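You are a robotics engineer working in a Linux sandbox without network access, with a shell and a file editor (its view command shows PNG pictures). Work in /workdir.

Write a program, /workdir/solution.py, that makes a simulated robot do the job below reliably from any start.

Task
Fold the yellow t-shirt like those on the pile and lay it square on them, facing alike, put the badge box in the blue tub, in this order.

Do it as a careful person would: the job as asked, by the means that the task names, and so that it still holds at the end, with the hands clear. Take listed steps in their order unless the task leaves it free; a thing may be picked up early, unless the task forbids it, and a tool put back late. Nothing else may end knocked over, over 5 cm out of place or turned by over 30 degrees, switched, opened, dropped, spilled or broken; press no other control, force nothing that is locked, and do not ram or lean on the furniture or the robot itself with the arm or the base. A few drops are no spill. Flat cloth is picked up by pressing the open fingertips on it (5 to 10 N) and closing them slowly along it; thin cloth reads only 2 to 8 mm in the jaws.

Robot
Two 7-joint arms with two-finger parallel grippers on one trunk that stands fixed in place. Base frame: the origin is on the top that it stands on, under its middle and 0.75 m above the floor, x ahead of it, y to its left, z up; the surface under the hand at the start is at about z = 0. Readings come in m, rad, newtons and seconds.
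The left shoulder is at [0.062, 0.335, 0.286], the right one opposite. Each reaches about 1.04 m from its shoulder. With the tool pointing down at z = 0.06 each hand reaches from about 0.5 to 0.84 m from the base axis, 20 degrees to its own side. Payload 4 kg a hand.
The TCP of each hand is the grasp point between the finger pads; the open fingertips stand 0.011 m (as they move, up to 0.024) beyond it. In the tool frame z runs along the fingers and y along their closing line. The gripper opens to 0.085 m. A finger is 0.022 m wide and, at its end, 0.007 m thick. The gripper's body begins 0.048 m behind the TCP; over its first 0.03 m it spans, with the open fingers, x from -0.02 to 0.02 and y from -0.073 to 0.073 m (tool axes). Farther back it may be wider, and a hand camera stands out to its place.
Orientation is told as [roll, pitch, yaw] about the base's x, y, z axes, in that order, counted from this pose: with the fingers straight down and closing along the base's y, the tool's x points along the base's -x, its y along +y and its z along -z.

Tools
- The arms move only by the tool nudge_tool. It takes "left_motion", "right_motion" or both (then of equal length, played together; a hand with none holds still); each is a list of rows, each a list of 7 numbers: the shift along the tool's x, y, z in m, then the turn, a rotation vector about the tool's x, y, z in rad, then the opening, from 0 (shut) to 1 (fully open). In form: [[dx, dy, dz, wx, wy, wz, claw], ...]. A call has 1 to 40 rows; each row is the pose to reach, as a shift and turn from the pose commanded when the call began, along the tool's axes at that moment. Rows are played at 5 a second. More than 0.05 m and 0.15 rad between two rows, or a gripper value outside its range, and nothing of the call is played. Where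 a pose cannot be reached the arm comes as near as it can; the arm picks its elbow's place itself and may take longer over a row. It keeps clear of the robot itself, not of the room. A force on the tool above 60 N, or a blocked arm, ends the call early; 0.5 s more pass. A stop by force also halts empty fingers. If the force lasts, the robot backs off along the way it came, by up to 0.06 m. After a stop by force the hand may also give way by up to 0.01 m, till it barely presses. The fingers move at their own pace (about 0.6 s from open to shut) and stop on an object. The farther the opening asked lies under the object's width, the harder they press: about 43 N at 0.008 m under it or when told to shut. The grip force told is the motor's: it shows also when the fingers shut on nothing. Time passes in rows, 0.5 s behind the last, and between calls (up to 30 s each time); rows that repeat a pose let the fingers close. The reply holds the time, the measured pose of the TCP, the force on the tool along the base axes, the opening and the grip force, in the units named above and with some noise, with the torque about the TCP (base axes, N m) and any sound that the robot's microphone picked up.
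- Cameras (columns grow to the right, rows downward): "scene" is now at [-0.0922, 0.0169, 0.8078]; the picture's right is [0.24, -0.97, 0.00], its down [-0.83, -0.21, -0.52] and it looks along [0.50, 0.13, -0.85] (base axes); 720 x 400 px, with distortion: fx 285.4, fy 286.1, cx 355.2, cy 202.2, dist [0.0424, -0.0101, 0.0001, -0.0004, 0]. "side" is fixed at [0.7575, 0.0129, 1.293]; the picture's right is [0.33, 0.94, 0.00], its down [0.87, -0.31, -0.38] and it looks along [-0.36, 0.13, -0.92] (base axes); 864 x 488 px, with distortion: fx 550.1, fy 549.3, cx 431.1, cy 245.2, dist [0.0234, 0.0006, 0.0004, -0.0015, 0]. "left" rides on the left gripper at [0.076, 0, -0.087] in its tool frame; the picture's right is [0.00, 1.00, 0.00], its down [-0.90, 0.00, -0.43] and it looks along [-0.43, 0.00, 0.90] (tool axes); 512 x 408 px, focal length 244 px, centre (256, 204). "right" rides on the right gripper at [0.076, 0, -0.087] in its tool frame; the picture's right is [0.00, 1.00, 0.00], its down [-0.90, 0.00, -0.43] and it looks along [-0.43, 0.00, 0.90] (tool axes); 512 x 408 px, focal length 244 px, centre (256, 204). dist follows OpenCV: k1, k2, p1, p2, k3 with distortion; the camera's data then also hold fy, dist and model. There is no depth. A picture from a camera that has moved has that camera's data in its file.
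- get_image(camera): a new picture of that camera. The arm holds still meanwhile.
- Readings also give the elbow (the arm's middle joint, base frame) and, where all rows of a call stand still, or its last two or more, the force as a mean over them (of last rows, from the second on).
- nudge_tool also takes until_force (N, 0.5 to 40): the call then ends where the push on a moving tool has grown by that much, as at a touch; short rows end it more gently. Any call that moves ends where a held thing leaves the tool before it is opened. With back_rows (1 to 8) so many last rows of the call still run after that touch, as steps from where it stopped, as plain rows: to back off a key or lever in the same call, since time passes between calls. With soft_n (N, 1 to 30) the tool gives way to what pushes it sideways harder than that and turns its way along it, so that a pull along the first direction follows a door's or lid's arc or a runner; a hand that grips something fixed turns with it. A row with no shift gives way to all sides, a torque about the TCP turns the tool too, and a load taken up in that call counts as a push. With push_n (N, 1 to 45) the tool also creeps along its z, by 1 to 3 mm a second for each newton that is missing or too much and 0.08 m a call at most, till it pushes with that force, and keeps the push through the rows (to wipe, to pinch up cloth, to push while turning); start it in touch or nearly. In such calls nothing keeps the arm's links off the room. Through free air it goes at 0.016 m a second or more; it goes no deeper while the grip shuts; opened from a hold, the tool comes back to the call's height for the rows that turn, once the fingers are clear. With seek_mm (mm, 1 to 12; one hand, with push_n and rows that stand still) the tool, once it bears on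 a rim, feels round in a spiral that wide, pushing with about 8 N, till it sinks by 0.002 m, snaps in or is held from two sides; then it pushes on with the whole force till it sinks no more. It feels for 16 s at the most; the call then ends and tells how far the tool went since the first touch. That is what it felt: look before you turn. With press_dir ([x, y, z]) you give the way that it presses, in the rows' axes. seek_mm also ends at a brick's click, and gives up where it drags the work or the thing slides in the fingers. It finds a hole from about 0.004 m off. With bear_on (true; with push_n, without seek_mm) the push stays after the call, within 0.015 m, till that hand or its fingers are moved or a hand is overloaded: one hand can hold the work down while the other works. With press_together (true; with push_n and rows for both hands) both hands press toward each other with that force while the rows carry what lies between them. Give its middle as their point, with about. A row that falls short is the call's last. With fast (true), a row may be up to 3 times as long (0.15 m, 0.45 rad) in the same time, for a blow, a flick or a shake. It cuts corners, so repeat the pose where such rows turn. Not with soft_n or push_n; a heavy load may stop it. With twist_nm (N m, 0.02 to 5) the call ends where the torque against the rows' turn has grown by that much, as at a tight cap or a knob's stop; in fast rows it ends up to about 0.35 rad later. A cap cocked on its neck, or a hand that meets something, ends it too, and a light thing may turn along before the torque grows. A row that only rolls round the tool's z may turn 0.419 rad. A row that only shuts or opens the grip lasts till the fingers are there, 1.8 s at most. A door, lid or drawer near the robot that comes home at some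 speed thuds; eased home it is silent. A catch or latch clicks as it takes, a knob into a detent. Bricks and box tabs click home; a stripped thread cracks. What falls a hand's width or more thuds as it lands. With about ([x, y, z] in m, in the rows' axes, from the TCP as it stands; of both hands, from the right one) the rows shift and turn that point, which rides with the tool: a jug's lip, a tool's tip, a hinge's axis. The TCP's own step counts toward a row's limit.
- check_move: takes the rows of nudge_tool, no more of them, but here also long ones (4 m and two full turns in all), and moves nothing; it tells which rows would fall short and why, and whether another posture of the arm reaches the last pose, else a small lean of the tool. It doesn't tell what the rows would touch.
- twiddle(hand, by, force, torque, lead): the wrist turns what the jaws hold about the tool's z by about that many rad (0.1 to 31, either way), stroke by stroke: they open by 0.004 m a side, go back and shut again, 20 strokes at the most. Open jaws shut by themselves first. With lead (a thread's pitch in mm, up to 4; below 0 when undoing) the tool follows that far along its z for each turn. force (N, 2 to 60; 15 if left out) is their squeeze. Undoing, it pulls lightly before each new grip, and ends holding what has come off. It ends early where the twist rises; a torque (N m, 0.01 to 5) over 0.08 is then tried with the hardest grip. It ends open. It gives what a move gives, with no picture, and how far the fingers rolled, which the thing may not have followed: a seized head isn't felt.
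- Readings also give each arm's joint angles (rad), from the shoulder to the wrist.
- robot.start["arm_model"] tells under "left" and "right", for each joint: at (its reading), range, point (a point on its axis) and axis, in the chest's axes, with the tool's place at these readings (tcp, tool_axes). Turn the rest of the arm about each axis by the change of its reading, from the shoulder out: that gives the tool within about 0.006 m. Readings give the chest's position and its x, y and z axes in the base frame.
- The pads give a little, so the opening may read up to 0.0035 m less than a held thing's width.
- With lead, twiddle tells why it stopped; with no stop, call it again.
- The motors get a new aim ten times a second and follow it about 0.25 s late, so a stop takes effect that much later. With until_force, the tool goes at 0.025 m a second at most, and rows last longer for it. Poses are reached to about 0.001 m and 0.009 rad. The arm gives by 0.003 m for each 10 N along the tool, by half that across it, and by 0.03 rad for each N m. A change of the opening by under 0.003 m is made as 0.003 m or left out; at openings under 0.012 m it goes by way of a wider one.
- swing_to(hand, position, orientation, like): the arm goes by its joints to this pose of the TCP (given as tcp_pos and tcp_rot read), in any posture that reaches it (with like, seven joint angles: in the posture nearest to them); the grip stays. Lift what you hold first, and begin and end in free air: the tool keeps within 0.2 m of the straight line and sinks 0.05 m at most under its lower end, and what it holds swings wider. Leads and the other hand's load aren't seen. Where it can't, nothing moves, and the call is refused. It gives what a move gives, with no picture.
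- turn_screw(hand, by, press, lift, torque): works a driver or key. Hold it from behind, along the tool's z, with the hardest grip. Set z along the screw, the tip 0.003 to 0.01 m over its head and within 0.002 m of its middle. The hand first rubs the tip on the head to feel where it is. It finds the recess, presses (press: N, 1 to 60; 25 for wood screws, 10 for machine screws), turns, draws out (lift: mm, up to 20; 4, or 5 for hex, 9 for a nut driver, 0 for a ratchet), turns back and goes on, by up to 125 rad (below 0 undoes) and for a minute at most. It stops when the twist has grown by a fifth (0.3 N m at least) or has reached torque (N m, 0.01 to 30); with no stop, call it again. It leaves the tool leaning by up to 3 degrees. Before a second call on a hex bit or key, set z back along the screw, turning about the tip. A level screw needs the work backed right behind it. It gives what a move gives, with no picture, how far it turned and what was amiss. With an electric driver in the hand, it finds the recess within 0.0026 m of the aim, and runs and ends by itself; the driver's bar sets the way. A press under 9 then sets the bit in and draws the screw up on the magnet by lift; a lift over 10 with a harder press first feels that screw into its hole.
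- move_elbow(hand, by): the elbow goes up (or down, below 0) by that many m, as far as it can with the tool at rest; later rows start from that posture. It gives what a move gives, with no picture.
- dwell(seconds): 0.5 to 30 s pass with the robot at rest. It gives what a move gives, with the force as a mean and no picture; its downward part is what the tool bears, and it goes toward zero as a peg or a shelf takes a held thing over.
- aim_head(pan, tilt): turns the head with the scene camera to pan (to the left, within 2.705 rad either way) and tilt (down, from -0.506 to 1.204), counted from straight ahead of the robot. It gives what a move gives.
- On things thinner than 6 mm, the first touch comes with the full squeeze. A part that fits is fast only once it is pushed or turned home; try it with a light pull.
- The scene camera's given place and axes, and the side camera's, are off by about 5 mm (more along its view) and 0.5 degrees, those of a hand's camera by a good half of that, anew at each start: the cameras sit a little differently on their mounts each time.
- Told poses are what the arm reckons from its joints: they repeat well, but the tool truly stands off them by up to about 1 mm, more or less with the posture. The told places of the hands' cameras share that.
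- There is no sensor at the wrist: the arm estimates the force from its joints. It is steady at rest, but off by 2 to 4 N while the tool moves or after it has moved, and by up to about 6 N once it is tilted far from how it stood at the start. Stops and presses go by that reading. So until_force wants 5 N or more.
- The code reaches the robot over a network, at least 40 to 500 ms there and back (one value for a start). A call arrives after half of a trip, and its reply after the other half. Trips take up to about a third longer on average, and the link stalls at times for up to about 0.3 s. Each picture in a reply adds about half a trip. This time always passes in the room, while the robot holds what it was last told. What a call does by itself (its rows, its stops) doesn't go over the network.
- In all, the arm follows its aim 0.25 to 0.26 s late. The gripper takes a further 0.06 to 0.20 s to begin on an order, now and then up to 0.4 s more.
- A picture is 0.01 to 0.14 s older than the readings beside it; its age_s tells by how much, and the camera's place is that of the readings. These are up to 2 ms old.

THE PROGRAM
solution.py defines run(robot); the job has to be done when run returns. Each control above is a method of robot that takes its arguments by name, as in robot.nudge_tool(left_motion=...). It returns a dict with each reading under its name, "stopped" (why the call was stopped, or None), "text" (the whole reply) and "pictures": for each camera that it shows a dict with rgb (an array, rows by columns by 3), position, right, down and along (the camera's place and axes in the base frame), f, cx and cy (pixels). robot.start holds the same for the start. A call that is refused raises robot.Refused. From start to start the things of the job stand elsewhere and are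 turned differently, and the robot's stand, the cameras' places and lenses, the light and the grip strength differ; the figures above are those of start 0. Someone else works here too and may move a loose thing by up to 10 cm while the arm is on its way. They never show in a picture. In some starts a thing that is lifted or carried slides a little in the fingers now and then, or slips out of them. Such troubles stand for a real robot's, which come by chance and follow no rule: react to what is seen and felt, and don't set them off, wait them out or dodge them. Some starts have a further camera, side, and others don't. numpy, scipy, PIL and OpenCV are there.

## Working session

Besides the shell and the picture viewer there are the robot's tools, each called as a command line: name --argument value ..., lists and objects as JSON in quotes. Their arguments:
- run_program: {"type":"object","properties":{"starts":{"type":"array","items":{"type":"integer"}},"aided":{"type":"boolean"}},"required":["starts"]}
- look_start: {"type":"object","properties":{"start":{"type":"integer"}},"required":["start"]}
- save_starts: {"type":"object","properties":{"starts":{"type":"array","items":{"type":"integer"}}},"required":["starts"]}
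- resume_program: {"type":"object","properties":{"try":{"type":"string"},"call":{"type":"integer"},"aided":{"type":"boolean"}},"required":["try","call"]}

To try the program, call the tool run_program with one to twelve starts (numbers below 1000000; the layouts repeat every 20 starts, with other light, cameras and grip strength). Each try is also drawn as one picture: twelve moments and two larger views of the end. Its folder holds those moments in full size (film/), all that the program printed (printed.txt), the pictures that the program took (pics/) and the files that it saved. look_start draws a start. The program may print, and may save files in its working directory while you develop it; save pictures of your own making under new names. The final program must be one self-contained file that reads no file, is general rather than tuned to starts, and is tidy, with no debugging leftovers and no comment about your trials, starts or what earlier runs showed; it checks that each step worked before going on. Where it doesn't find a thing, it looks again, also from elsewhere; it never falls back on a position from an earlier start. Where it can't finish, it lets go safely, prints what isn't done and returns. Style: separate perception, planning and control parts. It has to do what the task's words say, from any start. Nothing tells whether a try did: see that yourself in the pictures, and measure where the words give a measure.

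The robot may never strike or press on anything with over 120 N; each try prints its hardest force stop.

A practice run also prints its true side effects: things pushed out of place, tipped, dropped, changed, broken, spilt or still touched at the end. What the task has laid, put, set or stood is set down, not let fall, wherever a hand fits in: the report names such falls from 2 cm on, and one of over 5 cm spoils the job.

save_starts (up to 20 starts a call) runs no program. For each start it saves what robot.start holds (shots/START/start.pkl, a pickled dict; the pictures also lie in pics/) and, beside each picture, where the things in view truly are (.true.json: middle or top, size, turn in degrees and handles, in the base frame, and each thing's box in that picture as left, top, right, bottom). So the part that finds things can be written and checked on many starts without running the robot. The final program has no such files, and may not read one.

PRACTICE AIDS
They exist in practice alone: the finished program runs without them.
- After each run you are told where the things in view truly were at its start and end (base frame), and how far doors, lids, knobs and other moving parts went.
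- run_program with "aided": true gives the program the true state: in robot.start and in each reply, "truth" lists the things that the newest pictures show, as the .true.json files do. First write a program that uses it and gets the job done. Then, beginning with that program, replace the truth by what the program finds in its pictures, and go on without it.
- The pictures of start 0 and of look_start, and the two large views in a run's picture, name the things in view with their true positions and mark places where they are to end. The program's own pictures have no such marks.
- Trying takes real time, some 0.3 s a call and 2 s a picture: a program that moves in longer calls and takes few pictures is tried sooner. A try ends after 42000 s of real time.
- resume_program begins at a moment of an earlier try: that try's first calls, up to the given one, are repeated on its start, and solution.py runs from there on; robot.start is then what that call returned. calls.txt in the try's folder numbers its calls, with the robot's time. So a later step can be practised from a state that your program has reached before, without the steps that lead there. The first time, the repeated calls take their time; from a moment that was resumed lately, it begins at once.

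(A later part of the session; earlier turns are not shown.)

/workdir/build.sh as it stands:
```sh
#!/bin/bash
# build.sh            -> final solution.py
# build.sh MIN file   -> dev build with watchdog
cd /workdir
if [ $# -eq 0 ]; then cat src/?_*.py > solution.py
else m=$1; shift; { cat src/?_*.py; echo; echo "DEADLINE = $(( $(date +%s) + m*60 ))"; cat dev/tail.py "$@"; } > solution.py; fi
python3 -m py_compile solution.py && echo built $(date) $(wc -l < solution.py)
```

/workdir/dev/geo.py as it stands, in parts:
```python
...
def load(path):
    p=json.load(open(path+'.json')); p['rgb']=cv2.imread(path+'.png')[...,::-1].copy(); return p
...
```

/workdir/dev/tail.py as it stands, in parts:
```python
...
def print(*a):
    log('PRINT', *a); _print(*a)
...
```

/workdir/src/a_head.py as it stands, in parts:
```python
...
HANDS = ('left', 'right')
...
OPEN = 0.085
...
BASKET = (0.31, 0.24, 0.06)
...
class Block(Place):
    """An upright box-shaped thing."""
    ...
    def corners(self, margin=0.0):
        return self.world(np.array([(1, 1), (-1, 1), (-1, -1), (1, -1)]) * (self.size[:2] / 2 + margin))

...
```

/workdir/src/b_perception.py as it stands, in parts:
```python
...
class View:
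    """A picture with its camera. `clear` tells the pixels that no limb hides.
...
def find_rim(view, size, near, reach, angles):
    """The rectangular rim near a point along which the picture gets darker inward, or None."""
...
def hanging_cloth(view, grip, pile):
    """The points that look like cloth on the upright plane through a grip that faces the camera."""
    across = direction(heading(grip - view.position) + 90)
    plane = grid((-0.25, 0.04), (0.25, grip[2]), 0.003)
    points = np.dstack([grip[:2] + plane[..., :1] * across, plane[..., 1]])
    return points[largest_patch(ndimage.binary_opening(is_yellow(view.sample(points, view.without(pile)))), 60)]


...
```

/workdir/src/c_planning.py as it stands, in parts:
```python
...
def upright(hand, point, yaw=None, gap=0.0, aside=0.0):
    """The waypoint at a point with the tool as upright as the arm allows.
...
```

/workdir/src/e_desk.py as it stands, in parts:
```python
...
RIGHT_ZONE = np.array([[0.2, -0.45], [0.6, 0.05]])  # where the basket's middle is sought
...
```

```bash
cd /workdir; mkdir -p old/v17; cp src/*.py old/v17/; ./build.sh; python3 -m pyflakes solution.py 2>/dev/null | head; grep -nE "truth|DEADLINE|open\(|import os|pickle" solution.py; awk 'length>130' solution.py | wc -l; head -5 keep/018_start29/calls.txt | cut -c1-300; df -h /workdir | tail -1
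```

```text
built Sat Jan 2 05:02:47 UTC 2027 1618
0
1 7.5 s swing_to
2 15.5 s swing_to
3 16.8 s aim_head
4 17.8 s nudge_tool
5 18.0 s get_image
/dev/vda        252G   11G   71G  14% /
```

run_program --starts '[100,101,102,103,104,105,106,107,108,109,110,111]' --aided false

```text
start 100: the program ran to its end; ended at 768 s after 284 calls; force stops 0; side effects: none; picture: runs/019_start100/film.png
truly, at the start (base frame, m): yellow t-shirt middle [0.398, -0.129, 0.05], its own corners (two of the hem, then the upper outer ends) [[0.357, -0.226, 0.006], [0.374, -0.195, 0.006], [0.438, -0.226, 0.035], [0.425, -0.224, 0.008]], the middle of its top edge [0.42, -0.07, 0.083], 13% lying open; badge box middle [0.669, 0.55, 0.019], turned 81.0 degrees; fair tub top [0.657, 0.706, 0.004], turned 88.0 degrees; shirt basket middle [0.404, -0.125, 0.03], turned 90.0 degrees; folded yellow t-shirt middle [0.376, 0.734, 0.035], turned 93.0 degrees; folded yellow t-shirt middle [0.372, 0.728, 0.015], turned 90.0 degrees; helper tray middle [0.669, 0.55, 0.005], turned 77.0 degrees; shirt board middle [0.378, 0.732, 0.003], turned 91.0 degrees; blue tub middle [0.657, 0.706, 0.018], turned 88.0 degrees
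truly, at the end (base frame, m): yellow t-shirt middle [0.399, 0.739, 0.057], its own corners (two of the hem, then the upper outer ends) [[0.265, 0.679, 0.047], [0.254, 0.777, 0.047], [0.353, 0.712, 0.046], [0.343, 0.746, 0.062]], the middle of its top edge [0.218, 0.737, 0.047], 30% lying open; badge box middle [0.656, 0.707, 0.019], turned 88.0 degrees; fair tub top [0.657, 0.706, 0.004], turned 88.0 degrees; shirt basket middle [0.408, -0.124, 0.03], turned 90.0 degrees
Trying again: the basket does not slide.
The badge box is in the tub, and the shirt is on the pile.

start 101: the program ran to its end; ended at 355 s after 147 calls; force stops 0; side effects: none; picture: runs/019_start101/film.png
truly, at the start (base frame, m): yellow t-shirt middle [0.404, -0.097, 0.05], its own corners (two of the hem, then the upper outer ends) [[0.369, -0.196, 0.006], [0.384, -0.164, 0.006], [0.45, -0.191, 0.035], [0.436, -0.19, 0.008]], the middle of its top edge [0.423, -0.036, 0.083], 12% lying open; badge box middle [0.652, 0.503, 0.019], turned 80.0 degrees; fair tub top [0.647, 0.7, 0.004], turned 90.0 degrees; shirt basket middle [0.41, -0.093, 0.03], turned 94.0 degrees; folded yellow t-shirt middle [0.376, 0.732, 0.035], turned 91.0 degrees; folded yellow t-shirt middle [0.37, 0.728, 0.015], turned 89.0 degrees; shirt board middle [0.377, 0.73, 0.003], turned 90.0 degrees; helper tray middle [0.652, 0.503, 0.005], turned 76.0 degrees; blue tub middle [0.647, 0.7, 0.018], turned 90.0 degrees; yellow lead middle [0.147, 0.635, 0.007]; yellow plug middle [0.147, 0.425, 0.012], turned -91.0 degrees; blue plug middle [0.113, 0.455, 0.011], turned -178.0 degrees; blue lead middle [0.113, 0.665, 0.007]
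truly, at the end (base frame, m): yellow t-shirt middle [0.39, 0.735, 0.059], its own corners (two of the hem, then the upper outer ends) [[0.26, 0.685, 0.05], [0.28, 0.771, 0.056], [0.344, 0.708, 0.046], [0.335, 0.766, 0.057]], the middle of its top edge [0.197, 0.743, 0.047], 30% lying open; badge box middle [0.649, 0.701, 0.019], turned 89.0 degrees; fair tub top [0.647, 0.7, 0.004], turned 90.0 degrees; shirt basket middle [0.406, -0.089, 0.03], turned 90.0 degrees
The badge box is in the tub, and the shirt is on the pile.

start 102: the program ran to its end; ended at 606 s after 241 calls; force stops 3, the hardest at 100 N; side effects: none; picture: runs/019_start102/film.png
truly, at the start (base frame, m): yellow t-shirt middle [0.404, -0.115, 0.05], its own corners (two of the hem, then the upper outer ends) [[0.373, -0.215, 0.006], [0.387, -0.183, 0.006], [0.453, -0.207, 0.035], [0.44, -0.207, 0.008]], the middle of its top edge [0.421, -0.054, 0.083], 12% lying open; badge box middle [0.677, 0.514, 0.019], turned -174.0 degrees; fair tub top [0.647, 0.695, 0.004], turned 93.0 degrees; shirt basket middle [0.41, -0.111, 0.03], turned 96.0 degrees; folded yellow t-shirt middle [0.376, 0.732, 0.035], turned 91.0 degrees; folded yellow t-shirt middle [0.37, 0.728, 0.015], turned 89.0 degrees; yellow plug middle [0.147, 0.425, 0.012], turned -91.0 degrees; shirt board middle [0.377, 0.73, 0.003], turned 90.0 degrees; blue plug middle [0.113, 0.455, 0.011], turned -178.0 degrees; yellow lead middle [0.147, 0.635, 0.007]; helper tray middle [0.677, 0.514, 0.005], turned -178.0 degrees; grey plug middle [0.079, 0.435, 0.011], turned -178.0 degrees; blue lead middle [0.113, 0.665, 0.007]
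truly, at the end (base frame, m): yellow t-shirt middle [0.397, 0.738, 0.058], its own corners (two of the hem, then the upper outer ends) [[0.315, 0.665, 0.058], [0.262, 0.791, 0.047], [0.349, 0.71, 0.046], [0.334, 0.77, 0.051]], the middle of its top edge [0.218, 0.743, 0.047], 29% lying open; badge box middle [0.65, 0.692, 0.019], turned -89.0 degrees; fair tub top [0.647, 0.695, 0.004], turned 93.0 degrees; shirt basket middle [0.361, -0.109, 0.03], turned 90.0 degrees
Trying again: the hands did not get to their place with the shirt.
The badge box is in the tub, and the shirt is on the pile.

start 103: the program ran to its end; ended at 405 s after 180 calls; force stops 0; side effects: none; picture: runs/019_start103/film.png
truly, at the start (base frame, m): yellow t-shirt middle [0.399, -0.1, 0.05], its own corners (two of the hem, then the upper outer ends) [[0.365, -0.2, 0.006], [0.38, -0.168, 0.006], [0.446, -0.194, 0.035], [0.432, -0.193, 0.008]], the middle of its top edge [0.416, -0.04, 0.083], 12% lying open; badge box middle [0.626, 0.463, 0.019], turned 165.0 degrees; fair tub top [0.667, 0.68, 0.004], turned 92.0 degrees; shirt basket middle [0.404, -0.096, 0.03], turned 94.0 degrees; yellow plug middle [0.147, 0.425, 0.012], turned -91.0 degrees; folded yellow t-shirt middle [0.376, 0.732, 0.035], turned 91.0 degrees; folded yellow t-shirt middle [0.37, 0.728, 0.015], turned 89.0 degrees; blue plug middle [0.113, 0.455, 0.011], turned -178.0 degrees; shirt board middle [0.377, 0.73, 0.003], turned 90.0 degrees; helper tray middle [0.626, 0.463, 0.005], turned 161.0 degrees; yellow lead middle [0.147, 0.635, 0.007]; grey plug middle [0.079, 0.435, 0.011], turned -178.0 degrees
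truly, at the end (base frame, m): yellow t-shirt middle [0.399, 0.741, 0.057], its own corners (two of the hem, then the upper outer ends) [[0.272, 0.664, 0.049], [0.276, 0.8, 0.049], [0.312, 0.73, 0.048], [0.342, 0.765, 0.057]], the middle of its top edge [0.212, 0.745, 0.047], 31% lying open; badge box middle [0.67, 0.678, 0.019], turned -89.0 degrees; fair tub top [0.667, 0.68, 0.004], turned 92.0 degrees; shirt basket middle [0.399, -0.095, 0.03], turned 90.0 degrees; helper tray middle [0.63, 0.47, 0.005], turned 168.0 degrees
The badge box is in the tub, and the shirt is on the pile.

start 104: the program ran to its end; ended at 428 s after 177 calls; force stops 0; side effects: none; picture: runs/019_start104/film.png
truly, at the start (base frame, m): yellow t-shirt middle [0.409, -0.108, 0.05], its own corners (two of the hem, then the upper outer ends) [[0.365, -0.204, 0.006], [0.383, -0.174, 0.006], [0.446, -0.206, 0.035], [0.432, -0.205, 0.008]], the middle of its top edge [0.433, -0.05, 0.083], 13% lying open; badge box middle [0.661, 0.517, 0.019], turned 67.0 degrees; fair tub top [0.647, 0.7, 0.004], turned 90.0 degrees; shirt basket middle [0.415, -0.105, 0.03], turned 88.0 degrees; folded yellow t-shirt middle [0.377, 0.726, 0.035], turned 92.0 degrees; folded yellow t-shirt middle [0.371, 0.721, 0.015], turned 89.0 degrees; helper tray middle [0.661, 0.517, 0.005], turned 63.0 degrees; shirt board middle [0.378, 0.724, 0.003], turned 91.0 degrees; yellow plug middle [0.147, 0.425, 0.012], turned -91.0 degrees
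truly, at the end (base frame, m): yellow t-shirt middle [0.396, 0.725, 0.059], its own corners (two of the hem, then the upper outer ends) [[0.263, 0.653, 0.059], [0.261, 0.739, 0.047], [0.349, 0.715, 0.046], [0.329, 0.754, 0.063]], the middle of its top edge [0.214, 0.733, 0.047], 28% lying open; badge box middle [0.649, 0.701, 0.019], turned 90.0 degrees; fair tub top [0.647, 0.7, 0.004], turned 90.0 degrees; shirt basket middle [0.416, -0.101, 0.03], turned 90.0 degrees
The badge box is in the tub, and the shirt is on the pile.

start 105: the program ran to its end; ended at 360 s after 145 calls; force stops 0; side effects: none; picture: runs/019_start105/film.png
truly, at the start (base frame, m): yellow t-shirt middle [0.386, -0.144, 0.05], its own corners (two of the hem, then the upper outer ends) [[0.344, -0.241, 0.006], [0.362, -0.21, 0.006], [0.426, -0.241, 0.035], [0.412, -0.239, 0.008]], the middle of its top edge [0.408, -0.085, 0.083], 13% lying open; badge box middle [0.651, 0.481, 0.019], turned -113.0 degrees; fair tub top [0.659, 0.703, 0.004], turned 97.0 degrees; shirt basket middle [0.392, -0.14, 0.03], turned 90.0 degrees; yellow plug middle [0.147, 0.425, 0.012], turned -91.0 degrees
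truly, at the end (base frame, m): yellow t-shirt middle [0.402, 0.736, 0.058], its own corners (two of the hem, then the upper outer ends) [[0.279, 0.673, 0.055], [0.292, 0.782, 0.048], [0.342, 0.722, 0.046], [0.342, 0.773, 0.063]], the middle of its top edge [0.208, 0.731, 0.047], 30% lying open; badge box middle [0.659, 0.7, 0.019], turned -84.0 degrees; fair tub top [0.659, 0.703, 0.004], turned 97.0 degrees; shirt basket middle [0.388, -0.131, 0.03], turned 90.0 degrees
The badge box is in the tub, and the shirt is on the pile.

start 106: the program ran to its end; ended at 1095 s after 406 calls; force stops 0; side effects: none; picture: runs/019_start106/film.png
truly, at the start (base frame, m): yellow t-shirt middle [0.4, -0.109, 0.05], its own corners (two of the hem, then the upper outer ends) [[0.364, -0.209, 0.006], [0.38, -0.177, 0.006], [0.445, -0.204, 0.035], [0.432, -0.203, 0.008]], the middle of its top edge [0.418, -0.049, 0.083], 12% lying open; badge box middle [0.592, 0.452, 0.019], turned -47.0 degrees; fair tub top [0.647, 0.7, 0.004], turned 90.0 degrees; shirt basket middle [0.405, -0.105, 0.03], turned 94.0 degrees; helper tray middle [0.592, 0.452, 0.005], turned -51.0 degrees; yellow plug middle [0.147, 0.425, 0.012], turned -91.0 degrees
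truly, at the end (base frame, m): yellow t-shirt middle [0.401, 0.73, 0.055], its own corners (two of the hem, then the upper outer ends) [[0.257, 0.687, 0.047], [0.266, 0.778, 0.047], [0.349, 0.694, 0.046], [0.344, 0.776, 0.054]], the middle of its top edge [0.213, 0.73, 0.047], 30% lying open; badge box middle [0.644, 0.706, 0.019], turned 88.0 degrees; fair tub top [0.647, 0.7, 0.004], turned 90.0 degrees; helper tray middle [0.599, 0.455, 0.005], turned -42.0 degrees; shirt basket middle [0.403, -0.098, 0.03], turned 90.0 degrees
The badge box is in the tub, and the shirt is on the pile.

start 107: the program ran to its end; ended at 395 s after 176 calls; force stops 0; side effects: none; picture: runs/019_start107/film.png
truly, at the start (base frame, m): yellow t-shirt middle [0.404, -0.125, 0.05], its own corners (two of the hem, then the upper outer ends) [[0.358, -0.22, 0.006], [0.377, -0.19, 0.006], [0.439, -0.223, 0.035], [0.426, -0.221, 0.008]], the middle of its top edge [0.429, -0.067, 0.083], 12% lying open; badge box middle [0.653, 0.451, 0.019], turned 50.0 degrees; fair tub top [0.66, 0.702, 0.004], turned 94.0 degrees; shirt basket middle [0.41, -0.121, 0.03], turned 87.0 degrees; helper tray middle [0.653, 0.451, 0.005], turned 46.0 degrees; folded yellow t-shirt middle [0.376, 0.732, 0.035], turned 91.0 degrees; folded yellow t-shirt middle [0.37, 0.728, 0.015], turned 89.0 degrees
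truly, at the end (base frame, m): yellow t-shirt middle [0.4, 0.728, 0.056], its own corners (two of the hem, then the upper outer ends) [[0.247, 0.664, 0.047], [0.259, 0.768, 0.047], [0.349, 0.693, 0.046], [0.353, 0.759, 0.054]], the middle of its top edge [0.217, 0.741, 0.047], 30% lying open; badge box middle [0.66, 0.703, 0.019], turned 94.0 degrees; fair tub top [0.66, 0.702, 0.004], turned 94.0 degrees; shirt basket middle [0.411, -0.125, 0.03], turned 90.0 degrees
Trying again: the basket does not slide.
The badge box is in the tub, and the shirt is on the pile.

start 108: the program ran to its end; ended at 360 s after 147 calls; force stops 0; side effects: shirt board was pushed out of place; picture: runs/019_start108/film.png
truly, at the start (base frame, m): yellow t-shirt middle [0.391, -0.126, 0.05], its own corners (two of the hem, then the upper outer ends) [[0.354, -0.225, 0.006], [0.37, -0.194, 0.006], [0.435, -0.221, 0.035], [0.422, -0.221, 0.008]], the middle of its top edge [0.411, -0.066, 0.083], 12% lying open; badge box middle [0.653, 0.507, 0.019], turned -117.0 degrees; fair tub top [0.662, 0.683, 0.004], turned 94.0 degrees; shirt basket middle [0.397, -0.123, 0.03], turned 93.0 degrees; yellow plug middle [0.147, 0.425, 0.012], turned -91.0 degrees
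truly, at the end (base frame, m): yellow t-shirt middle [0.413, 0.703, 0.058], its own corners (two of the hem, then the upper outer ends) [[0.28, 0.64, 0.053], [0.292, 0.711, 0.047], [0.352, 0.676, 0.046], [0.357, 0.736, 0.064]], the middle of its top edge [0.225, 0.716, 0.047], 29% lying open; badge box middle [0.661, 0.683, 0.019], turned -88.0 degrees; fair tub top [0.662, 0.683, 0.004], turned 94.0 degrees; shirt basket middle [0.393, -0.123, 0.03], turned 90.0 degrees
The badge box is in the tub, and the shirt is on the pile.

start 109: the program ran to its end; ended at 393 s after 153 calls; force stops 0; side effects: none; picture: runs/019_start109/film.png
truly, at the start (base frame, m): yellow t-shirt middle [0.404, -0.114, 0.05], its own corners (two of the hem, then the upper outer ends) [[0.368, -0.214, 0.006], [0.384, -0.182, 0.006], [0.449, -0.209, 0.035], [0.436, -0.208, 0.008]], the middle of its top edge [0.423, -0.054, 0.083], 12% lying open; badge box middle [0.657, 0.537, 0.019], turned -82.0 degrees; fair tub top [0.649, 0.695, 0.004], turned 94.0 degrees; shirt basket middle [0.41, -0.111, 0.03], turned 93.0 degrees; folded yellow t-shirt middle [0.376, 0.732, 0.035], turned 91.0 degrees; folded yellow t-shirt middle [0.37, 0.728, 0.015], turned 89.0 degrees; helper tray middle [0.657, 0.537, 0.005], turned -86.0 degrees; shirt board middle [0.377, 0.73, 0.003], turned 90.0 degrees
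truly, at the end (base frame, m): yellow t-shirt middle [0.398, 0.728, 0.059], its own corners (two of the hem, then the upper outer ends) [[0.267, 0.662, 0.048], [0.281, 0.747, 0.05], [0.345, 0.706, 0.057], [0.339, 0.766, 0.064]], the middle of its top edge [0.212, 0.737, 0.047], 29% lying open; badge box middle [0.647, 0.696, 0.019], turned -89.0 degrees; fair tub top [0.649, 0.695, 0.004], turned 94.0 degrees; shirt basket middle [0.406, -0.104, 0.03], turned 90.0 degrees
The badge box is in the tub, and the shirt is on the pile.

start 110: the program ran to its end; ended at 568 s after 257 calls; force stops 0; side effects: none; picture: runs/019_start110/film.png
truly, at the start (base frame, m): yellow t-shirt middle [0.395, -0.095, 0.05], its own corners (two of the hem, then the upper outer ends) [[0.361, -0.195, 0.006], [0.376, -0.163, 0.006], [0.442, -0.189, 0.035], [0.428, -0.188, 0.008]], the middle of its top edge [0.413, -0.034, 0.083], 12% lying open; badge box middle [0.631, 0.458, 0.019], turned 125.0 degrees; fair tub top [0.665, 0.683, 0.004], turned 90.0 degrees; folded yellow t-shirt middle [0.376, 0.732, 0.035], turned 91.0 degrees; folded yellow t-shirt middle [0.37, 0.728, 0.015], turned 89.0 degrees; shirt board middle [0.377, 0.73, 0.003], turned 90.0 degrees; shirt basket middle [0.401, -0.091, 0.03], turned 94.0 degrees; blue tub middle [0.665, 0.683, 0.018], turned 90.0 degrees; helper tray middle [0.631, 0.458, 0.005], turned 121.0 degrees; yellow lead middle [0.147, 0.635, 0.007]
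truly, at the end (base frame, m): yellow t-shirt middle [0.386, 0.722, 0.057], its own corners (two of the hem, then the upper outer ends) [[0.26, 0.676, 0.047], [0.266, 0.753, 0.05], [0.312, 0.686, 0.046], [0.336, 0.756, 0.056]], the middle of its top edge [0.195, 0.714, 0.047], 30% lying open; badge box middle [0.664, 0.679, 0.019], turned -90.0 degrees; fair tub top [0.665, 0.683, 0.004], turned 90.0 degrees; helper tray middle [0.628, 0.469, 0.005], turned 129.0 degrees; shirt basket middle [0.393, -0.09, 0.03], turned 90.0 degrees
The badge box is in the tub, and the shirt is on the pile.

start 111: the program ran to its end; ended at 572 s after 223 calls; force stops 0; side effects: none; picture: runs/019_start111/film.png
truly, at the start (base frame, m): yellow t-shirt middle [0.4, -0.131, 0.05], its own corners (two of the hem, then the upper outer ends) [[0.352, -0.224, 0.006], [0.371, -0.195, 0.006], [0.433, -0.23, 0.035], [0.419, -0.228, 0.008]], the middle of its top edge [0.427, -0.073, 0.083], 12% lying open; badge box middle [0.659, 0.511, 0.019], turned -158.0 degrees; fair tub top [0.671, 0.699, 0.004], turned 90.0 degrees; shirt basket middle [0.407, -0.128, 0.03], turned 86.0 degrees; helper tray middle [0.659, 0.511, 0.005], turned -162.0 degrees
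truly, at the end (base frame, m): yellow t-shirt middle [0.4, 0.741, 0.057], its own corners (two of the hem, then the upper outer ends) [[0.256, 0.695, 0.047], [0.283, 0.769, 0.049], [0.346, 0.705, 0.046], [0.346, 0.783, 0.059]], the middle of its top edge [0.213, 0.737, 0.047], 30% lying open; badge box middle [0.674, 0.696, 0.019], turned -91.0 degrees; fair tub top [0.671, 0.699, 0.004], turned 90.0 degrees; shirt basket middle [0.412, -0.123, 0.03], turned 90.0 degrees
Trying again: the shirt does not lie square.
The badge box is in the tub, and the shirt is on the pile.
```

```bash
cd /workdir; cp -r runs/019_* keep/; ls keep/019_start102 keep/019_start102/film; ls keep/019_start102/pics | wc -l; for l in 100 107; do echo == $l; cat keep/019_start$l/printed.txt; sed -n 20,75p keep/019_start$l/calls.txt | tr '\n' ';'; echo; done; cat keep/019_start102/pics/$(ls keep/019_start102/pics | grep left.json | sed -n 3p)
```

```text
keep/019_start102:
calls.txt
film
film.png
pics
printed.txt
solution.py

keep/019_start102/film:
00_0s.png
01_52s.png
02_107s.png
03_146s.png
04_178s.png
05_218s.png
06_276s.png
07_327s.png
08_348s.png
09_411s.png
10_492s.png
11_606s.png
206
== 100
Trying again: the basket does not slide.
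The badge box is in the tub, and the shirt is on the pile.
20 39.6 s get_image;21 41.2 s nudge_tool;22 41.7 s get_image;23 44.6 s nudge_tool;24 48.8 s nudge_tool;25 52.0 s nudge_tool;26 53.7 s nudge_tool;27 56.7 s nudge_tool;28 57.1 s get_image;29 60.7 s nudge_tool;30 65.5 s nudge_tool;31 71.1 s nudge_tool;32 72.8 s nudge_tool;33 75.1 s nudge_tool;34 75.5 s get_image;35 78.3 s nudge_tool;36 82.4 s nudge_tool;37 87.2 s nudge_tool;38 88.9 s nudge_tool;39 91.9 s nudge_tool;40 92.4 s get_image;41 95.3 s nudge_tool;42 99.6 s nudge_tool;43 103.9 s nudge_tool;44 105.8 s nudge_tool;45 108.8 s nudge_tool;46 110.7 s nudge_tool;47 111.1 s get_image;48 113.9 s nudge_tool;49 118.0 s nudge_tool;50 122.0 s nudge_tool;51 123.8 s nudge_tool;52 126.7 s nudge_tool;53 127.2 s get_image;54 131.2 s nudge_tool;55 131.6 s get_image;56 132.2 s get_image;57 132.8 s get_image;58 137.2 s nudge_tool;59 137.6 s get_image;60 142.5 s nudge_tool;61 147.2 s nudge_tool;62 152.4 s swing_to;63 152.9 s get_image;64 154.7 s nudge_tool;65 155.1 s get_image;66 155.6 s get_image;67 156.3 s get_image;68 156.9 s get_image;69 160.3 s nudge_tool;70 164.6 s nudge_tool;71 168.6 s nudge_tool;72 168.9 s get_image;73 170.2 s nudge_tool;74 170.6 s get_image;75 171.1 s get_image;
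== 107
Trying again: the basket does not slide.
The badge box is in the tub, and the shirt is on the pile.
20 35.2 s get_image;21 37.2 s nudge_tool;22 37.3 s get_image;23 38.3 s nudge_tool;24 38.5 s get_image;25 40.4 s nudge_tool;26 40.5 s get_image;27 42.9 s nudge_tool;28 45.5 s nudge_tool;29 48.4 s nudge_tool;30 50.6 s nudge_tool;31 52.5 s nudge_tool;32 52.6 s get_image;33 53.8 s nudge_tool;34 53.9 s get_image;35 56.4 s nudge_tool;36 60.2 s nudge_tool;37 63.0 s nudge_tool;38 64.6 s nudge_tool;39 66.8 s nudge_tool;40 66.9 s get_image;41 70.1 s nudge_tool;42 73.9 s nudge_tool;43 79.4 s nudge_tool;44 81.6 s nudge_tool;45 83.7 s nudge_tool;46 83.8 s get_image;47 86.2 s nudge_tool;48 90.1 s nudge_tool;49 93.5 s nudge_tool;50 94.9 s nudge_tool;51 96.8 s nudge_tool;52 97.0 s get_image;53 100.1 s nudge_tool;54 104.0 s nudge_tool;55 110.4 s nudge_tool;56 111.9 s nudge_tool;57 114.5 s nudge_tool;58 115.5 s nudge_tool;59 115.7 s get_image;60 118.7 s nudge_tool;61 118.9 s get_image;62 119.1 s get_image;63 119.3 s get_image;64 122.7 s nudge_tool;65 122.8 s get_image;66 131.0 s nudge_tool;67 135.8 s nudge_tool;68 140.7 s swing_to;69 140.9 s get_image;70 141.1 s get_image;71 141.4 s get_image;72 141.6 s get_image;73 144.8 s nudge_tool;74 149.6 s nudge_tool;75 153.6 s nudge_tool;
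{"position": [0.7008, 0.6918, 0.3139], "right": [-0.0025, -0.9996, -0.0283], "down": [-0.9211, -0.0088, 0.3894], "along": [-0.3894, 0.0271, -0.9207], "f": 244.5, "cx": 256.0, "cy": 204.0, "age_s": 0.039}
```

View /workdir/runs/019_start108/film.png

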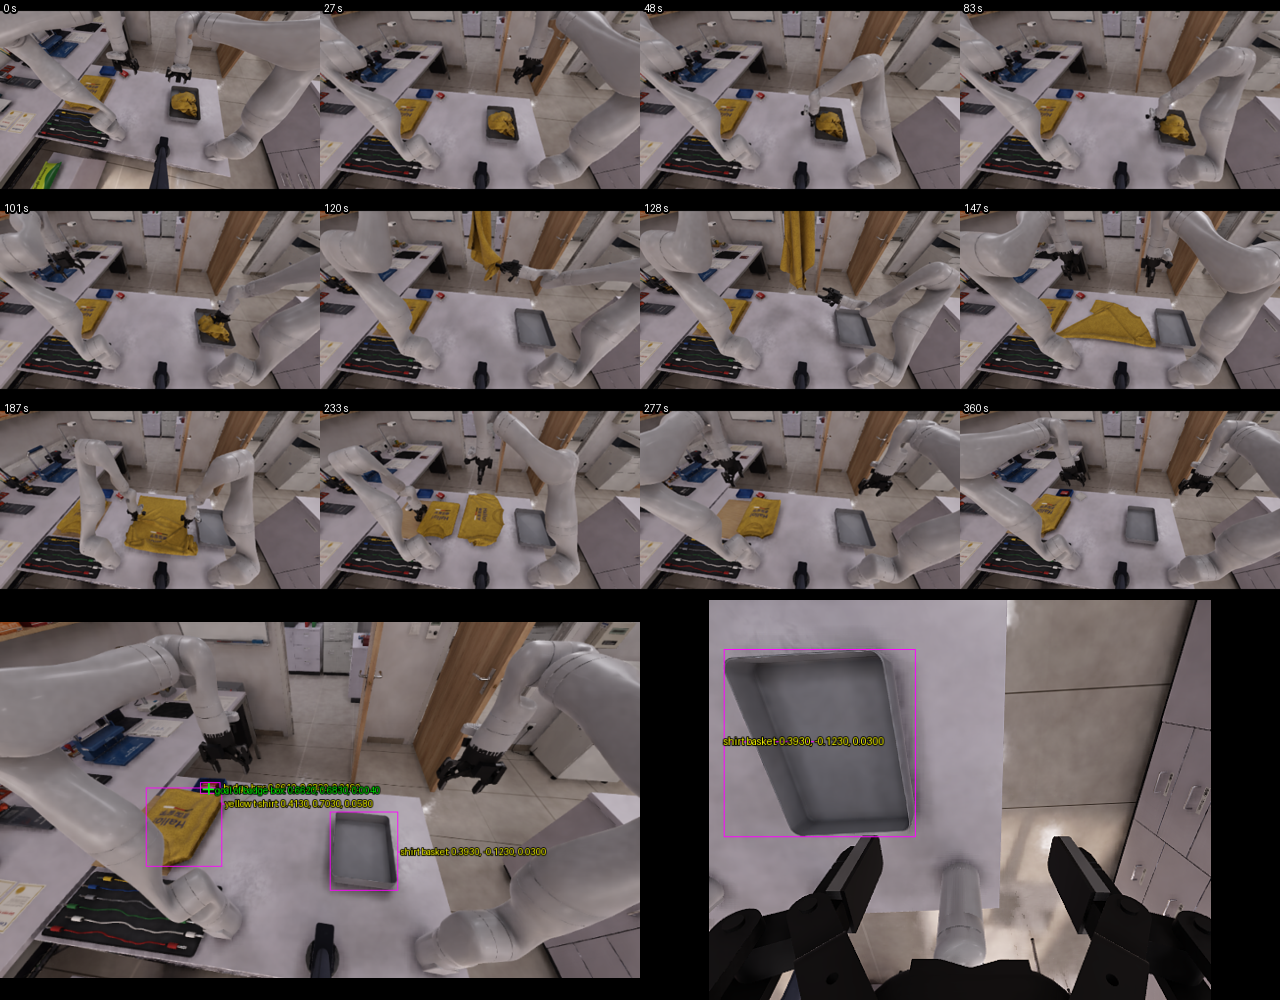

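```bash
cd /workdir; ls -la --time-style=full-iso runs/019_start*/printed.txt runs/019_start*/calls.txt | awk '{print $7,$9}' | cut -c1-8,19-; echo; sed -n 88,147p keep/019_start108/calls.txt | tr '\n' ';'; ls keep/019_start108/pics | grep png | tr '\n' ' '; ls keep/019_start108/film; ls -la --time-style=full-iso runs/019_start108/pics | sed -n '4,8p;$p'
```

```text
00:00:00 runs/019_start100/calls.txt
07:14:54 runs/019_start100/printed.txt
00:00:00 runs/019_start101/calls.txt
06:14:13 runs/019_start101/printed.txt
00:00:00 runs/019_start102/calls.txt
07:14:05 runs/019_start102/printed.txt
00:00:00 runs/019_start103/calls.txt
06:20:21 runs/019_start103/printed.txt
00:00:00 runs/019_start104/calls.txt
06:32:53 runs/019_start104/printed.txt
00:00:00 runs/019_start105/calls.txt
06:16:19 runs/019_start105/printed.txt
00:00:00 runs/019_start106/calls.txt
08:13:33 runs/019_start106/printed.txt
00:00:00 runs/019_start107/calls.txt
06:13:27 runs/019_start107/printed.txt
00:00:00 runs/019_start108/calls.txt
06:16:07 runs/019_start108/printed.txt
00:00:00 runs/019_start109/calls.txt
06:25:50 runs/019_start109/printed.txt
00:00:00 runs/019_start110/calls.txt
06:56:10 runs/019_start110/printed.txt
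00:00:00 runs/019_start111/calls.txt
06:59:04 runs/019_start111/printed.txt

88 203.6 s get_image;89 207.6 s nudge_tool;90 207.8 s get_image;91 210.8 s nudge_tool;92 211.0 s get_image;93 212.9 s nudge_tool;94 217.6 s nudge_tool;95 233.3 s nudge_tool;96 235.0 s nudge_tool;97 236.4 s nudge_tool;98 236.6 s get_image;99 239.6 s nudge_tool;100 248.0 s nudge_tool;101 254.7 s nudge_tool;102 259.6 s nudge_tool;103 262.4 s nudge_tool;104 264.6 s nudge_tool;105 267.5 s nudge_tool;106 267.7 s get_image;107 268.7 s nudge_tool;108 268.9 s get_image;109 269.9 s nudge_tool;110 270.1 s get_image;111 271.9 s nudge_tool;112 272.0 s get_image;113 275.0 s nudge_tool;114 276.9 s nudge_tool;115 277.1 s get_image;116 280.9 s nudge_tool;117 284.8 s nudge_tool;118 300.1 s nudge_tool;119 301.6 s nudge_tool;120 304.9 s nudge_tool;121 305.0 s get_image;122 306.2 s nudge_tool;123 306.4 s get_image;124 309.7 s nudge_tool;125 314.4 s nudge_tool;126 326.1 s nudge_tool;127 327.5 s nudge_tool;128 329.8 s nudge_tool;129 329.9 s get_image;130 332.8 s nudge_tool;131 333.0 s get_image;132 334.3 s nudge_tool;133 334.5 s get_image;134 336.3 s nudge_tool;135 336.6 s get_image;136 339.4 s nudge_tool;137 339.5 s get_image;138 342.1 s nudge_tool;139 345.0 s nudge_tool;140 347.7 s nudge_tool;141 351.1 s nudge_tool;142 353.2 s nudge_tool;143 355.2 s nudge_tool;144 355.4 s get_image;145 356.5 s nudge_tool;146 356.7 s get_image;147 359.6 s nudge_tool;000_left.png 000_right.png 000_scene.png 000_side.png 007_left.png 009_left.png 012_left.png 014_left.png 016_left.png 019_left.png 024_left.png 025_left.png 027_right.png 035_right.png 043_right.png 051_right.png 054_left.png 055_right.png 056_scene.png 058_right.png 064_scene.png 065_left.png 066_scene.png 067_left.png 072_scene.png 074_scene.png 076_scene.png 077_right.png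 078_scene.png 079_right.png 087_left.png 088_right.png 089_scene.png 098_right.png 107_left.png 108_right.png 109_scene.png 111_right.png 113_left.png 121_left.png 131_left.png 133_left.png 135_left.png 137_left.png 141_left.png 148_left.png 150_right.png 157_right.png 159_left.png 161_left.png 163_left.png 165_left.png 173_left.png 175_left.png 00_0s.png
01_27s.png
02_48s.png
03_83s.png
04_101s.png
05_120s.png
06_128s.png
07_147s.png
08_187s.png
09_233s.png
10_277s.png
11_360s.png
-rw-r--r-- 1 agent agent    195 1970-01-01 00:00:00.000000000 +0000 000_left.json
-rw-r--r-- 1 agent agent 256948 1970-01-01 00:00:00.000000000 +0000 000_left.png
-rw-r--r-- 1 agent agent    194 1970-01-01 00:00:00.000000000 +0000 000_right.json
-rw-r--r-- 1 agent agent 289121 1970-01-01 00:00:00.000000000 +0000 000_right.png
-rw-r--r-- 1 agent agent    276 1970-01-01 00:00:00.000000000 +0000 000_scene.json
-rw-r--r-- 1 agent agent 265075 1970-01-01 00:00:00.000000000 +0000 175_left.png
```

```bash
cd /workdir; python3 - <<'E'
import cv2,numpy as np
d='keep/019_start108/'
fs=['pics/019_left.png','pics/113_left.png','pics/121_left.png','pics/131_left.png','pics/141_left.png','pics/148_left.png']
ims=[]
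for f in fs:
    im=cv2.imread(d+f); cv2.putText(im,f[5:],(5,20),0,.7,(0,255,0),2); ims.append(im)
cv2.imwrite('sim/v.png',np.vstack([np.hstack(ims[:3]),np.hstack(ims[3:])]))
E
```

```text
(no output)
```

View /workdir/sim/v.png

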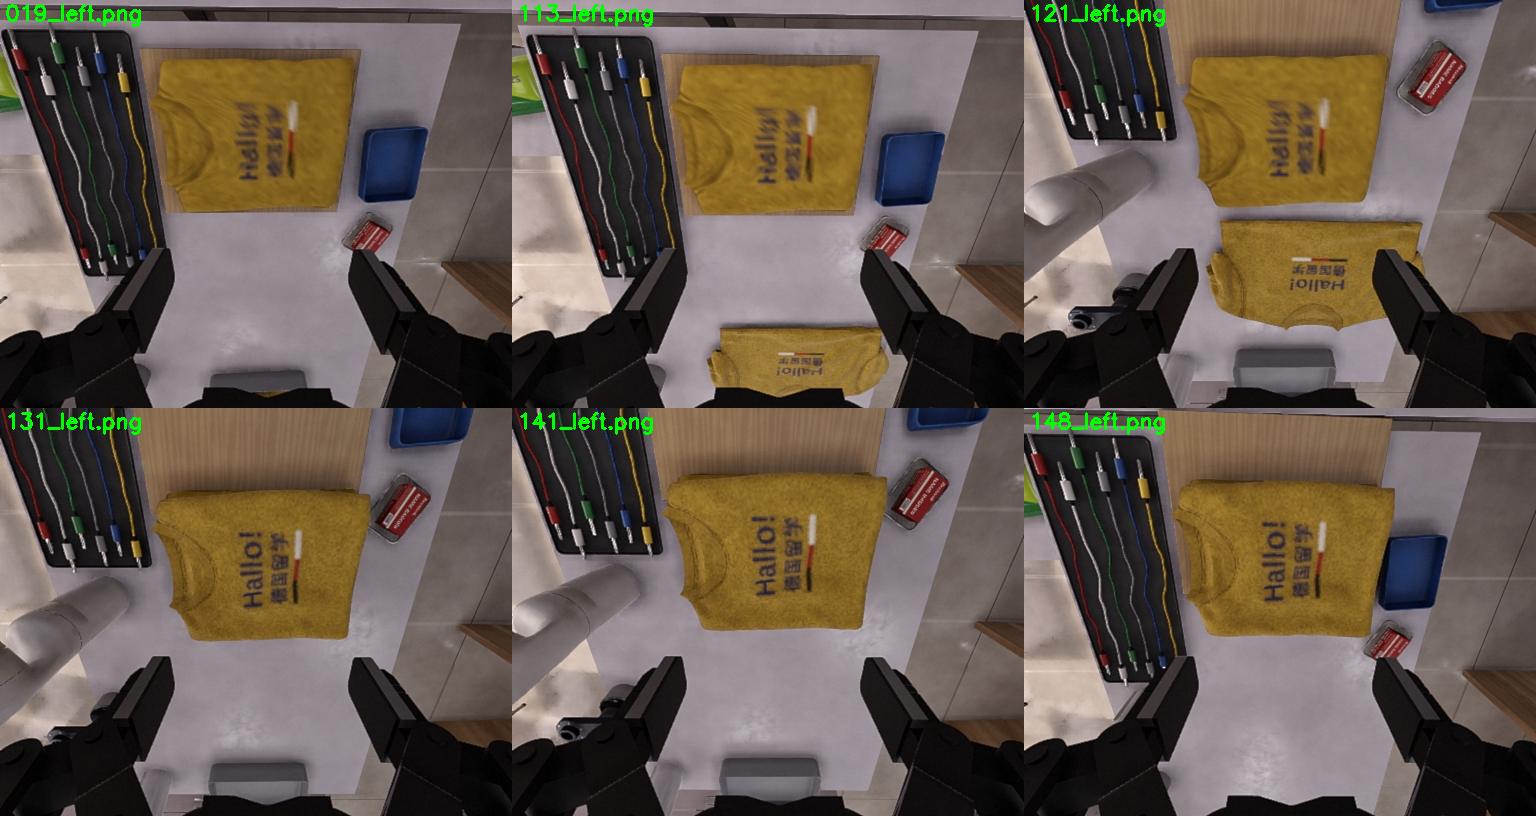

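View /workdir/runs/019_start102/film.png

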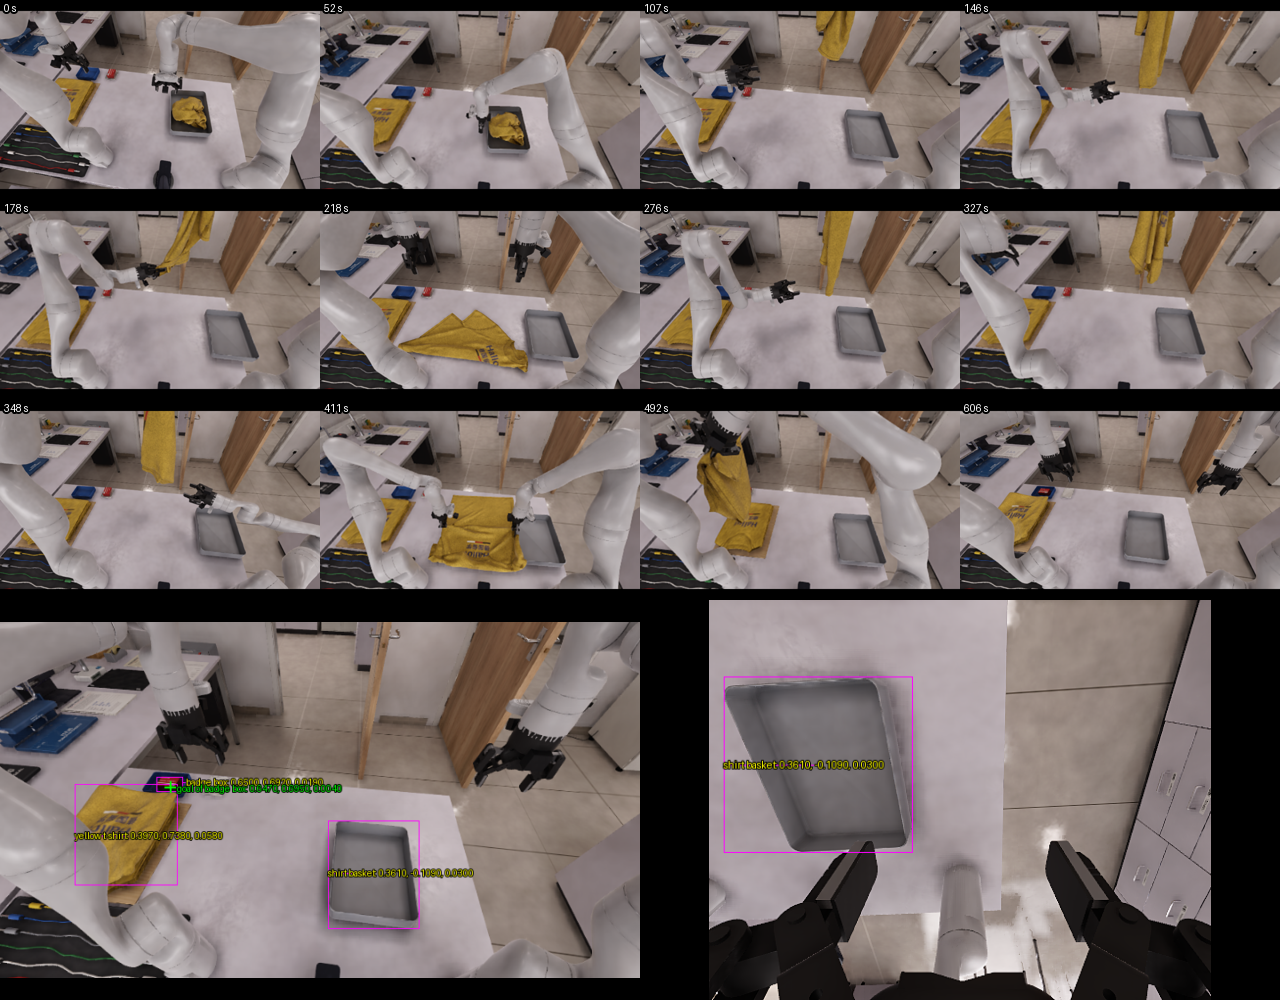

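```bash
cd /workdir; sed -n 18,160p keep/019_start102/calls.txt | sed 's/nudge_tool/n/; s/get_image/img/; s/ s / /' | tr '\n' ';'; echo; ls keep/019_start102/pics | grep png | tr '\n' ' '; cd dev; python3 - <<'E'
from real import *
for y in (0.93,0.85,0.75,0.65,0.58,0.44,0.33,0.22): print(y, upright('left',(0.378,y,-0.0115),90.,OPEN), upright('left',(0.378,y,-0.0115),-90.,OPEN)[3:6])
E
```

```text
18 41.8 n;19 42.2 img;20 42.8 img;21 44.3 n;22 44.8 img;23 47.5 n;24 51.6 n;25 59.6 n;26 61.4 n;27 63.8 n;28 64.1 img;29 67.0 n;30 71.1 n;31 78.0 n;32 79.6 n;33 82.0 n;34 82.4 img;35 85.8 n;36 86.1 img;37 86.7 img;38 87.2 img;39 91.5 n;40 92.0 img;41 96.5 n;42 101.3 n;43 106.6 swing_to;44 107.0 img;45 109.5 n;46 109.8 img;47 110.5 img;48 111.0 img;49 111.7 img;50 118.8 n;51 123.7 n;52 128.3 n;53 128.7 img;54 129.2 img;55 129.9 img;56 130.4 img;57 138.3 n;58 143.2 n;59 146.1 n;60 146.6 img;61 147.2 img;62 147.9 img;63 148.5 img;64 155.6 n;65 160.7 n;66 163.8 n;67 164.3 img;68 164.9 img;69 165.5 img;70 166.1 img;71 166.7 img;72 167.3 img;73 167.9 img;74 168.6 img;75 173.2 n;76 178.2 n;77 181.2 n;78 181.6 img;79 182.2 img;80 182.9 img;81 183.6 img;82 184.1 img;83 184.7 img;84 187.8 n;85 193.7 n;86 196.5 n;87 196.9 img;88 197.6 img;89 198.2 img;90 198.8 img;91 202.6 n;92 207.9 n;93 212.0 n;94 214.3 n;95 216.7 n;96 217.0 img;97 217.7 img;98 218.3 img;99 221.5 n;100 225.4 n;101 229.0 n;102 234.8 n;103 240.1 swing_to;104 240.5 img;105 241.1 img;106 241.7 img;107 242.3 img;108 249.8 n;109 254.8 n;110 257.6 n;111 258.0 img;112 259.2 n;113 259.6 img;114 260.2 img;115 260.7 img;116 261.3 img;117 265.6 n;118 271.3 n;119 274.2 n;120 274.7 img;121 275.2 img;122 275.8 img;123 277.1 n;124 277.5 img;125 278.2 img;126 285.3 n;127 290.6 n;128 295.1 n;129 296.2 n;130 297.4 n;131 301.9 n;132 304.3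 n;133 307.5 n;134 307.9 img;135 308.5 img;136 309.2 img;137 313.4 n;138 313.8 img;139 316.7 n;140 319.0 n;141 321.4 n;142 326.9 n;143 331.1 swing_to;144 331.5 img;145 332.0 img;146 332.6 img;147 333.3 img;148 337.7 n;149 342.4 n;150 346.4 n;151 346.8 img;152 347.4 img;153 348.0 img;154 348.6 img;155 352.7 n;156 357.5 n;157 361.7 n;158 365.0 n;159 367.4 n;160 367.8 img;
000_left.png 000_right.png 000_scene.png 000_side.png 007_left.png 010_left.png 012_left.png 015_left.png 017_left.png 020_left.png 025_left.png 026_left.png 029_right.png 037_right.png 045_right.png 048_left.png 049_right.png 050_scene.png 052_right.png 058_scene.png 060_scene.png 061_left.png 062_scene.png 063_left.png 069_scene.png 070_right.png 071_scene.png 072_right.png 078_scene.png 079_left.png 080_scene.png 081_left.png 086_scene.png 087_right.png 088_scene.png 089_right.png 090_scene.png 091_right.png 092_scene.png 093_right.png 098_scene.png 099_left.png 100_scene.png 101_left.png 102_scene.png 103_left.png 108_scene.png 109_right.png 110_scene.png 111_right.png 118_left.png 119_right.png 120_scene.png 127_scene.png 128_left.png 129_scene.png 130_left.png 135_scene.png 137_scene.png 138_right.png 139_scene.png 140_right.png 144_scene.png 145_left.png 146_scene.png 148_scene.png 149_left.png 159_left.png 160_right.png 161_scene.png 163_right.png 170_scene.png 171_left.png 172_scene.png 173_left.png 177_scene.png 178_right.png 179_scene.png 180_right.png 187_left.png 188_right.png 189_scene.png 197_right.png 210_left.png 211_right.png 212_scene.png 214_right.png 216_left.png 223_left.png 232_left.png 234_left.png 236_left.png 238_left.png 242_left.png 249_left.png 251_right.png 257_right.png 259_left.png 262_left.png 264_left.png 266_left.png 273_left.png 275_left.png 0.93 [  0.378   0.93   -0.011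  62.076  90.    -27.924   0.085] [ 62.076  90.    150.   ]
0.85 [  0.378   0.85   -0.011  58.553  90.    -31.447   0.085] [ 58.553  90.    148.553]
0.75 [  0.378   0.75   -0.011  52.869  90.    -37.131   0.085] [ 52.869  90.    142.869]
0.65 [  0.378   0.65   -0.011  45.18   90.    -44.82    0.085] [ 45.18  90.   135.18]
0.58 [  0.378   0.58   -0.011  38.173  90.    -51.827   0.085] [ 38.173  90.    128.173]
0.44 [  0.378   0.44   -0.011  19.081  90.    -70.919   0.085] [ 19.081  90.    109.081]
0.33 [  0.378   0.33   -0.011   0.     90.    -90.      0.085] [ 0. 90. 90.]
0.22 [   0.378    0.22    -0.011  -19.081   90.    -109.081    0.085] [-19.081  90.     70.919]
```

```bash
cd /workdir/dev; cat > fin.py <<'E'
"""offline access to final-build tries (pictures only)"""
from real import *
class Fin:
    def __init__(s,run,lane):
        s.dir=f'/workdir/keep/{run}_start{lane}'
        s.pics=sorted((int(os.path.basename(f)[:3]),os.path.basename(f)[4:-4]) for f in glob.glob(s.dir+'/pics/*.png'))
        s.calls=[l.split() for l in open(s.dir+'/calls.txt')]
    def view(s,n,cam):
        f=f'{s.dir}/pics/{n:03d}_{cam}'; p=json.load(open(f+'.json')); p['rgb']=cv2.imread(f+'.png')[...,::-1]
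        return View(p,[],0.085 if cam in HANDS else None)
E
python3 - <<'E'
from fin import *
t=Fin('019',102); mid=RIGHT_ZONE.mean(0)
for n in (29,37,45,49,119,160,251,257):
    b=find_rim(t.view(n,'right'),BASKET,mid,0.25,np.arange(-40,41,2)); print(n,b and (b.origin,b.angle,b.corners()[:,1].max()))
for n in (144,146,148):
    h=hanging_cloth(t.view(n,'scene'),np.array([.6,-.08,.97]),Block(.378,.73,0,(.37,.29,.045))); print(n,'lowest z',h[:,2].min())
for l in (100,107,108):
    t=Fin('019',l)
    for n,c in t.pics:
        if c=='right' and 20<n<75:
            b=find_rim(t.view(n,'right'),BASKET,mid,0.25,np.arange(-40,41,2)); print(l,n,b and (b.origin,b.angle))
E
cd ..; grep -h "STOP stopped" keep/01[4-8]_*/log.txt | sed 's/.*STOP //' | sed -E 's/row [0-9]+//' | cut -c1-110 | sort | uniq -c | sort -rn
```

```text
29 (array([ 0.408, -0.111]), 6.0, np.float64(0.02454453925067937))
37 (array([ 0.405, -0.252]), 0.0, np.float64(-0.13199999999999984))
45 (array([ 0.405, -0.369]), 2.0, np.float64(-0.2436636787688208))
49 None
119 None
160 None
251 (array([ 0.363, -0.291]), 2.0, np.float64(-0.16566367876882074))
257 (array([ 0.357, -0.111]), 0.0, np.float64(0.009000000000000286))
144 lowest z 0.1540000000000001
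146 lowest z 0.1390000000000001
148 lowest z 0.1390000000000001
100 28 (array([ 0.402, -0.126]), 0.0)
100 36 (array([ 0.402, -0.144]), 0.0)
100 45 (array([ 0.405, -0.219]), 0.0)
100 53 (array([ 0.405, -0.279]), 0.0)
100 63 (array([ 0.408, -0.327]), 0.0)
100 71 (array([ 0.408, -0.366]), 0.0)
107 42 (array([ 0.408, -0.126]), -2.0)
107 50 (array([ 0.408, -0.144]), -2.0)
107 58 (array([ 0.411, -0.228]), 0.0)
107 66 (array([ 0.411, -0.264]), 0.0)
108 27 (array([ 0.402, -0.126]), 2.0)
108 35 (array([ 0.399, -0.189]), 0.0)
108 43 (array([ 0.396, -0.33 ]), 0.0)
108 51 (array([ 0.399, -0.372]), 0.0)
108 55 None
108 58 (array([ 0.396, -0.372]), 0.0)
     61 stopped in  (left hand): the force on the tool changed by as much as was asked; the commanded pose now lies on
      4 stopped in  (left hand): the held thing left the tool; the commanded pose is now the measured one
      1 stopped in  (right hand): the held thing left the tool; the commanded pose is now the measured one
      1 stopped in  (left hand): the force on the tool passed its limit at 60 N (the readings are from after the stop)
      1 stopped in  (left hand): the arm was blocked (arm near the other arm); the commanded pose is now the measured 
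```

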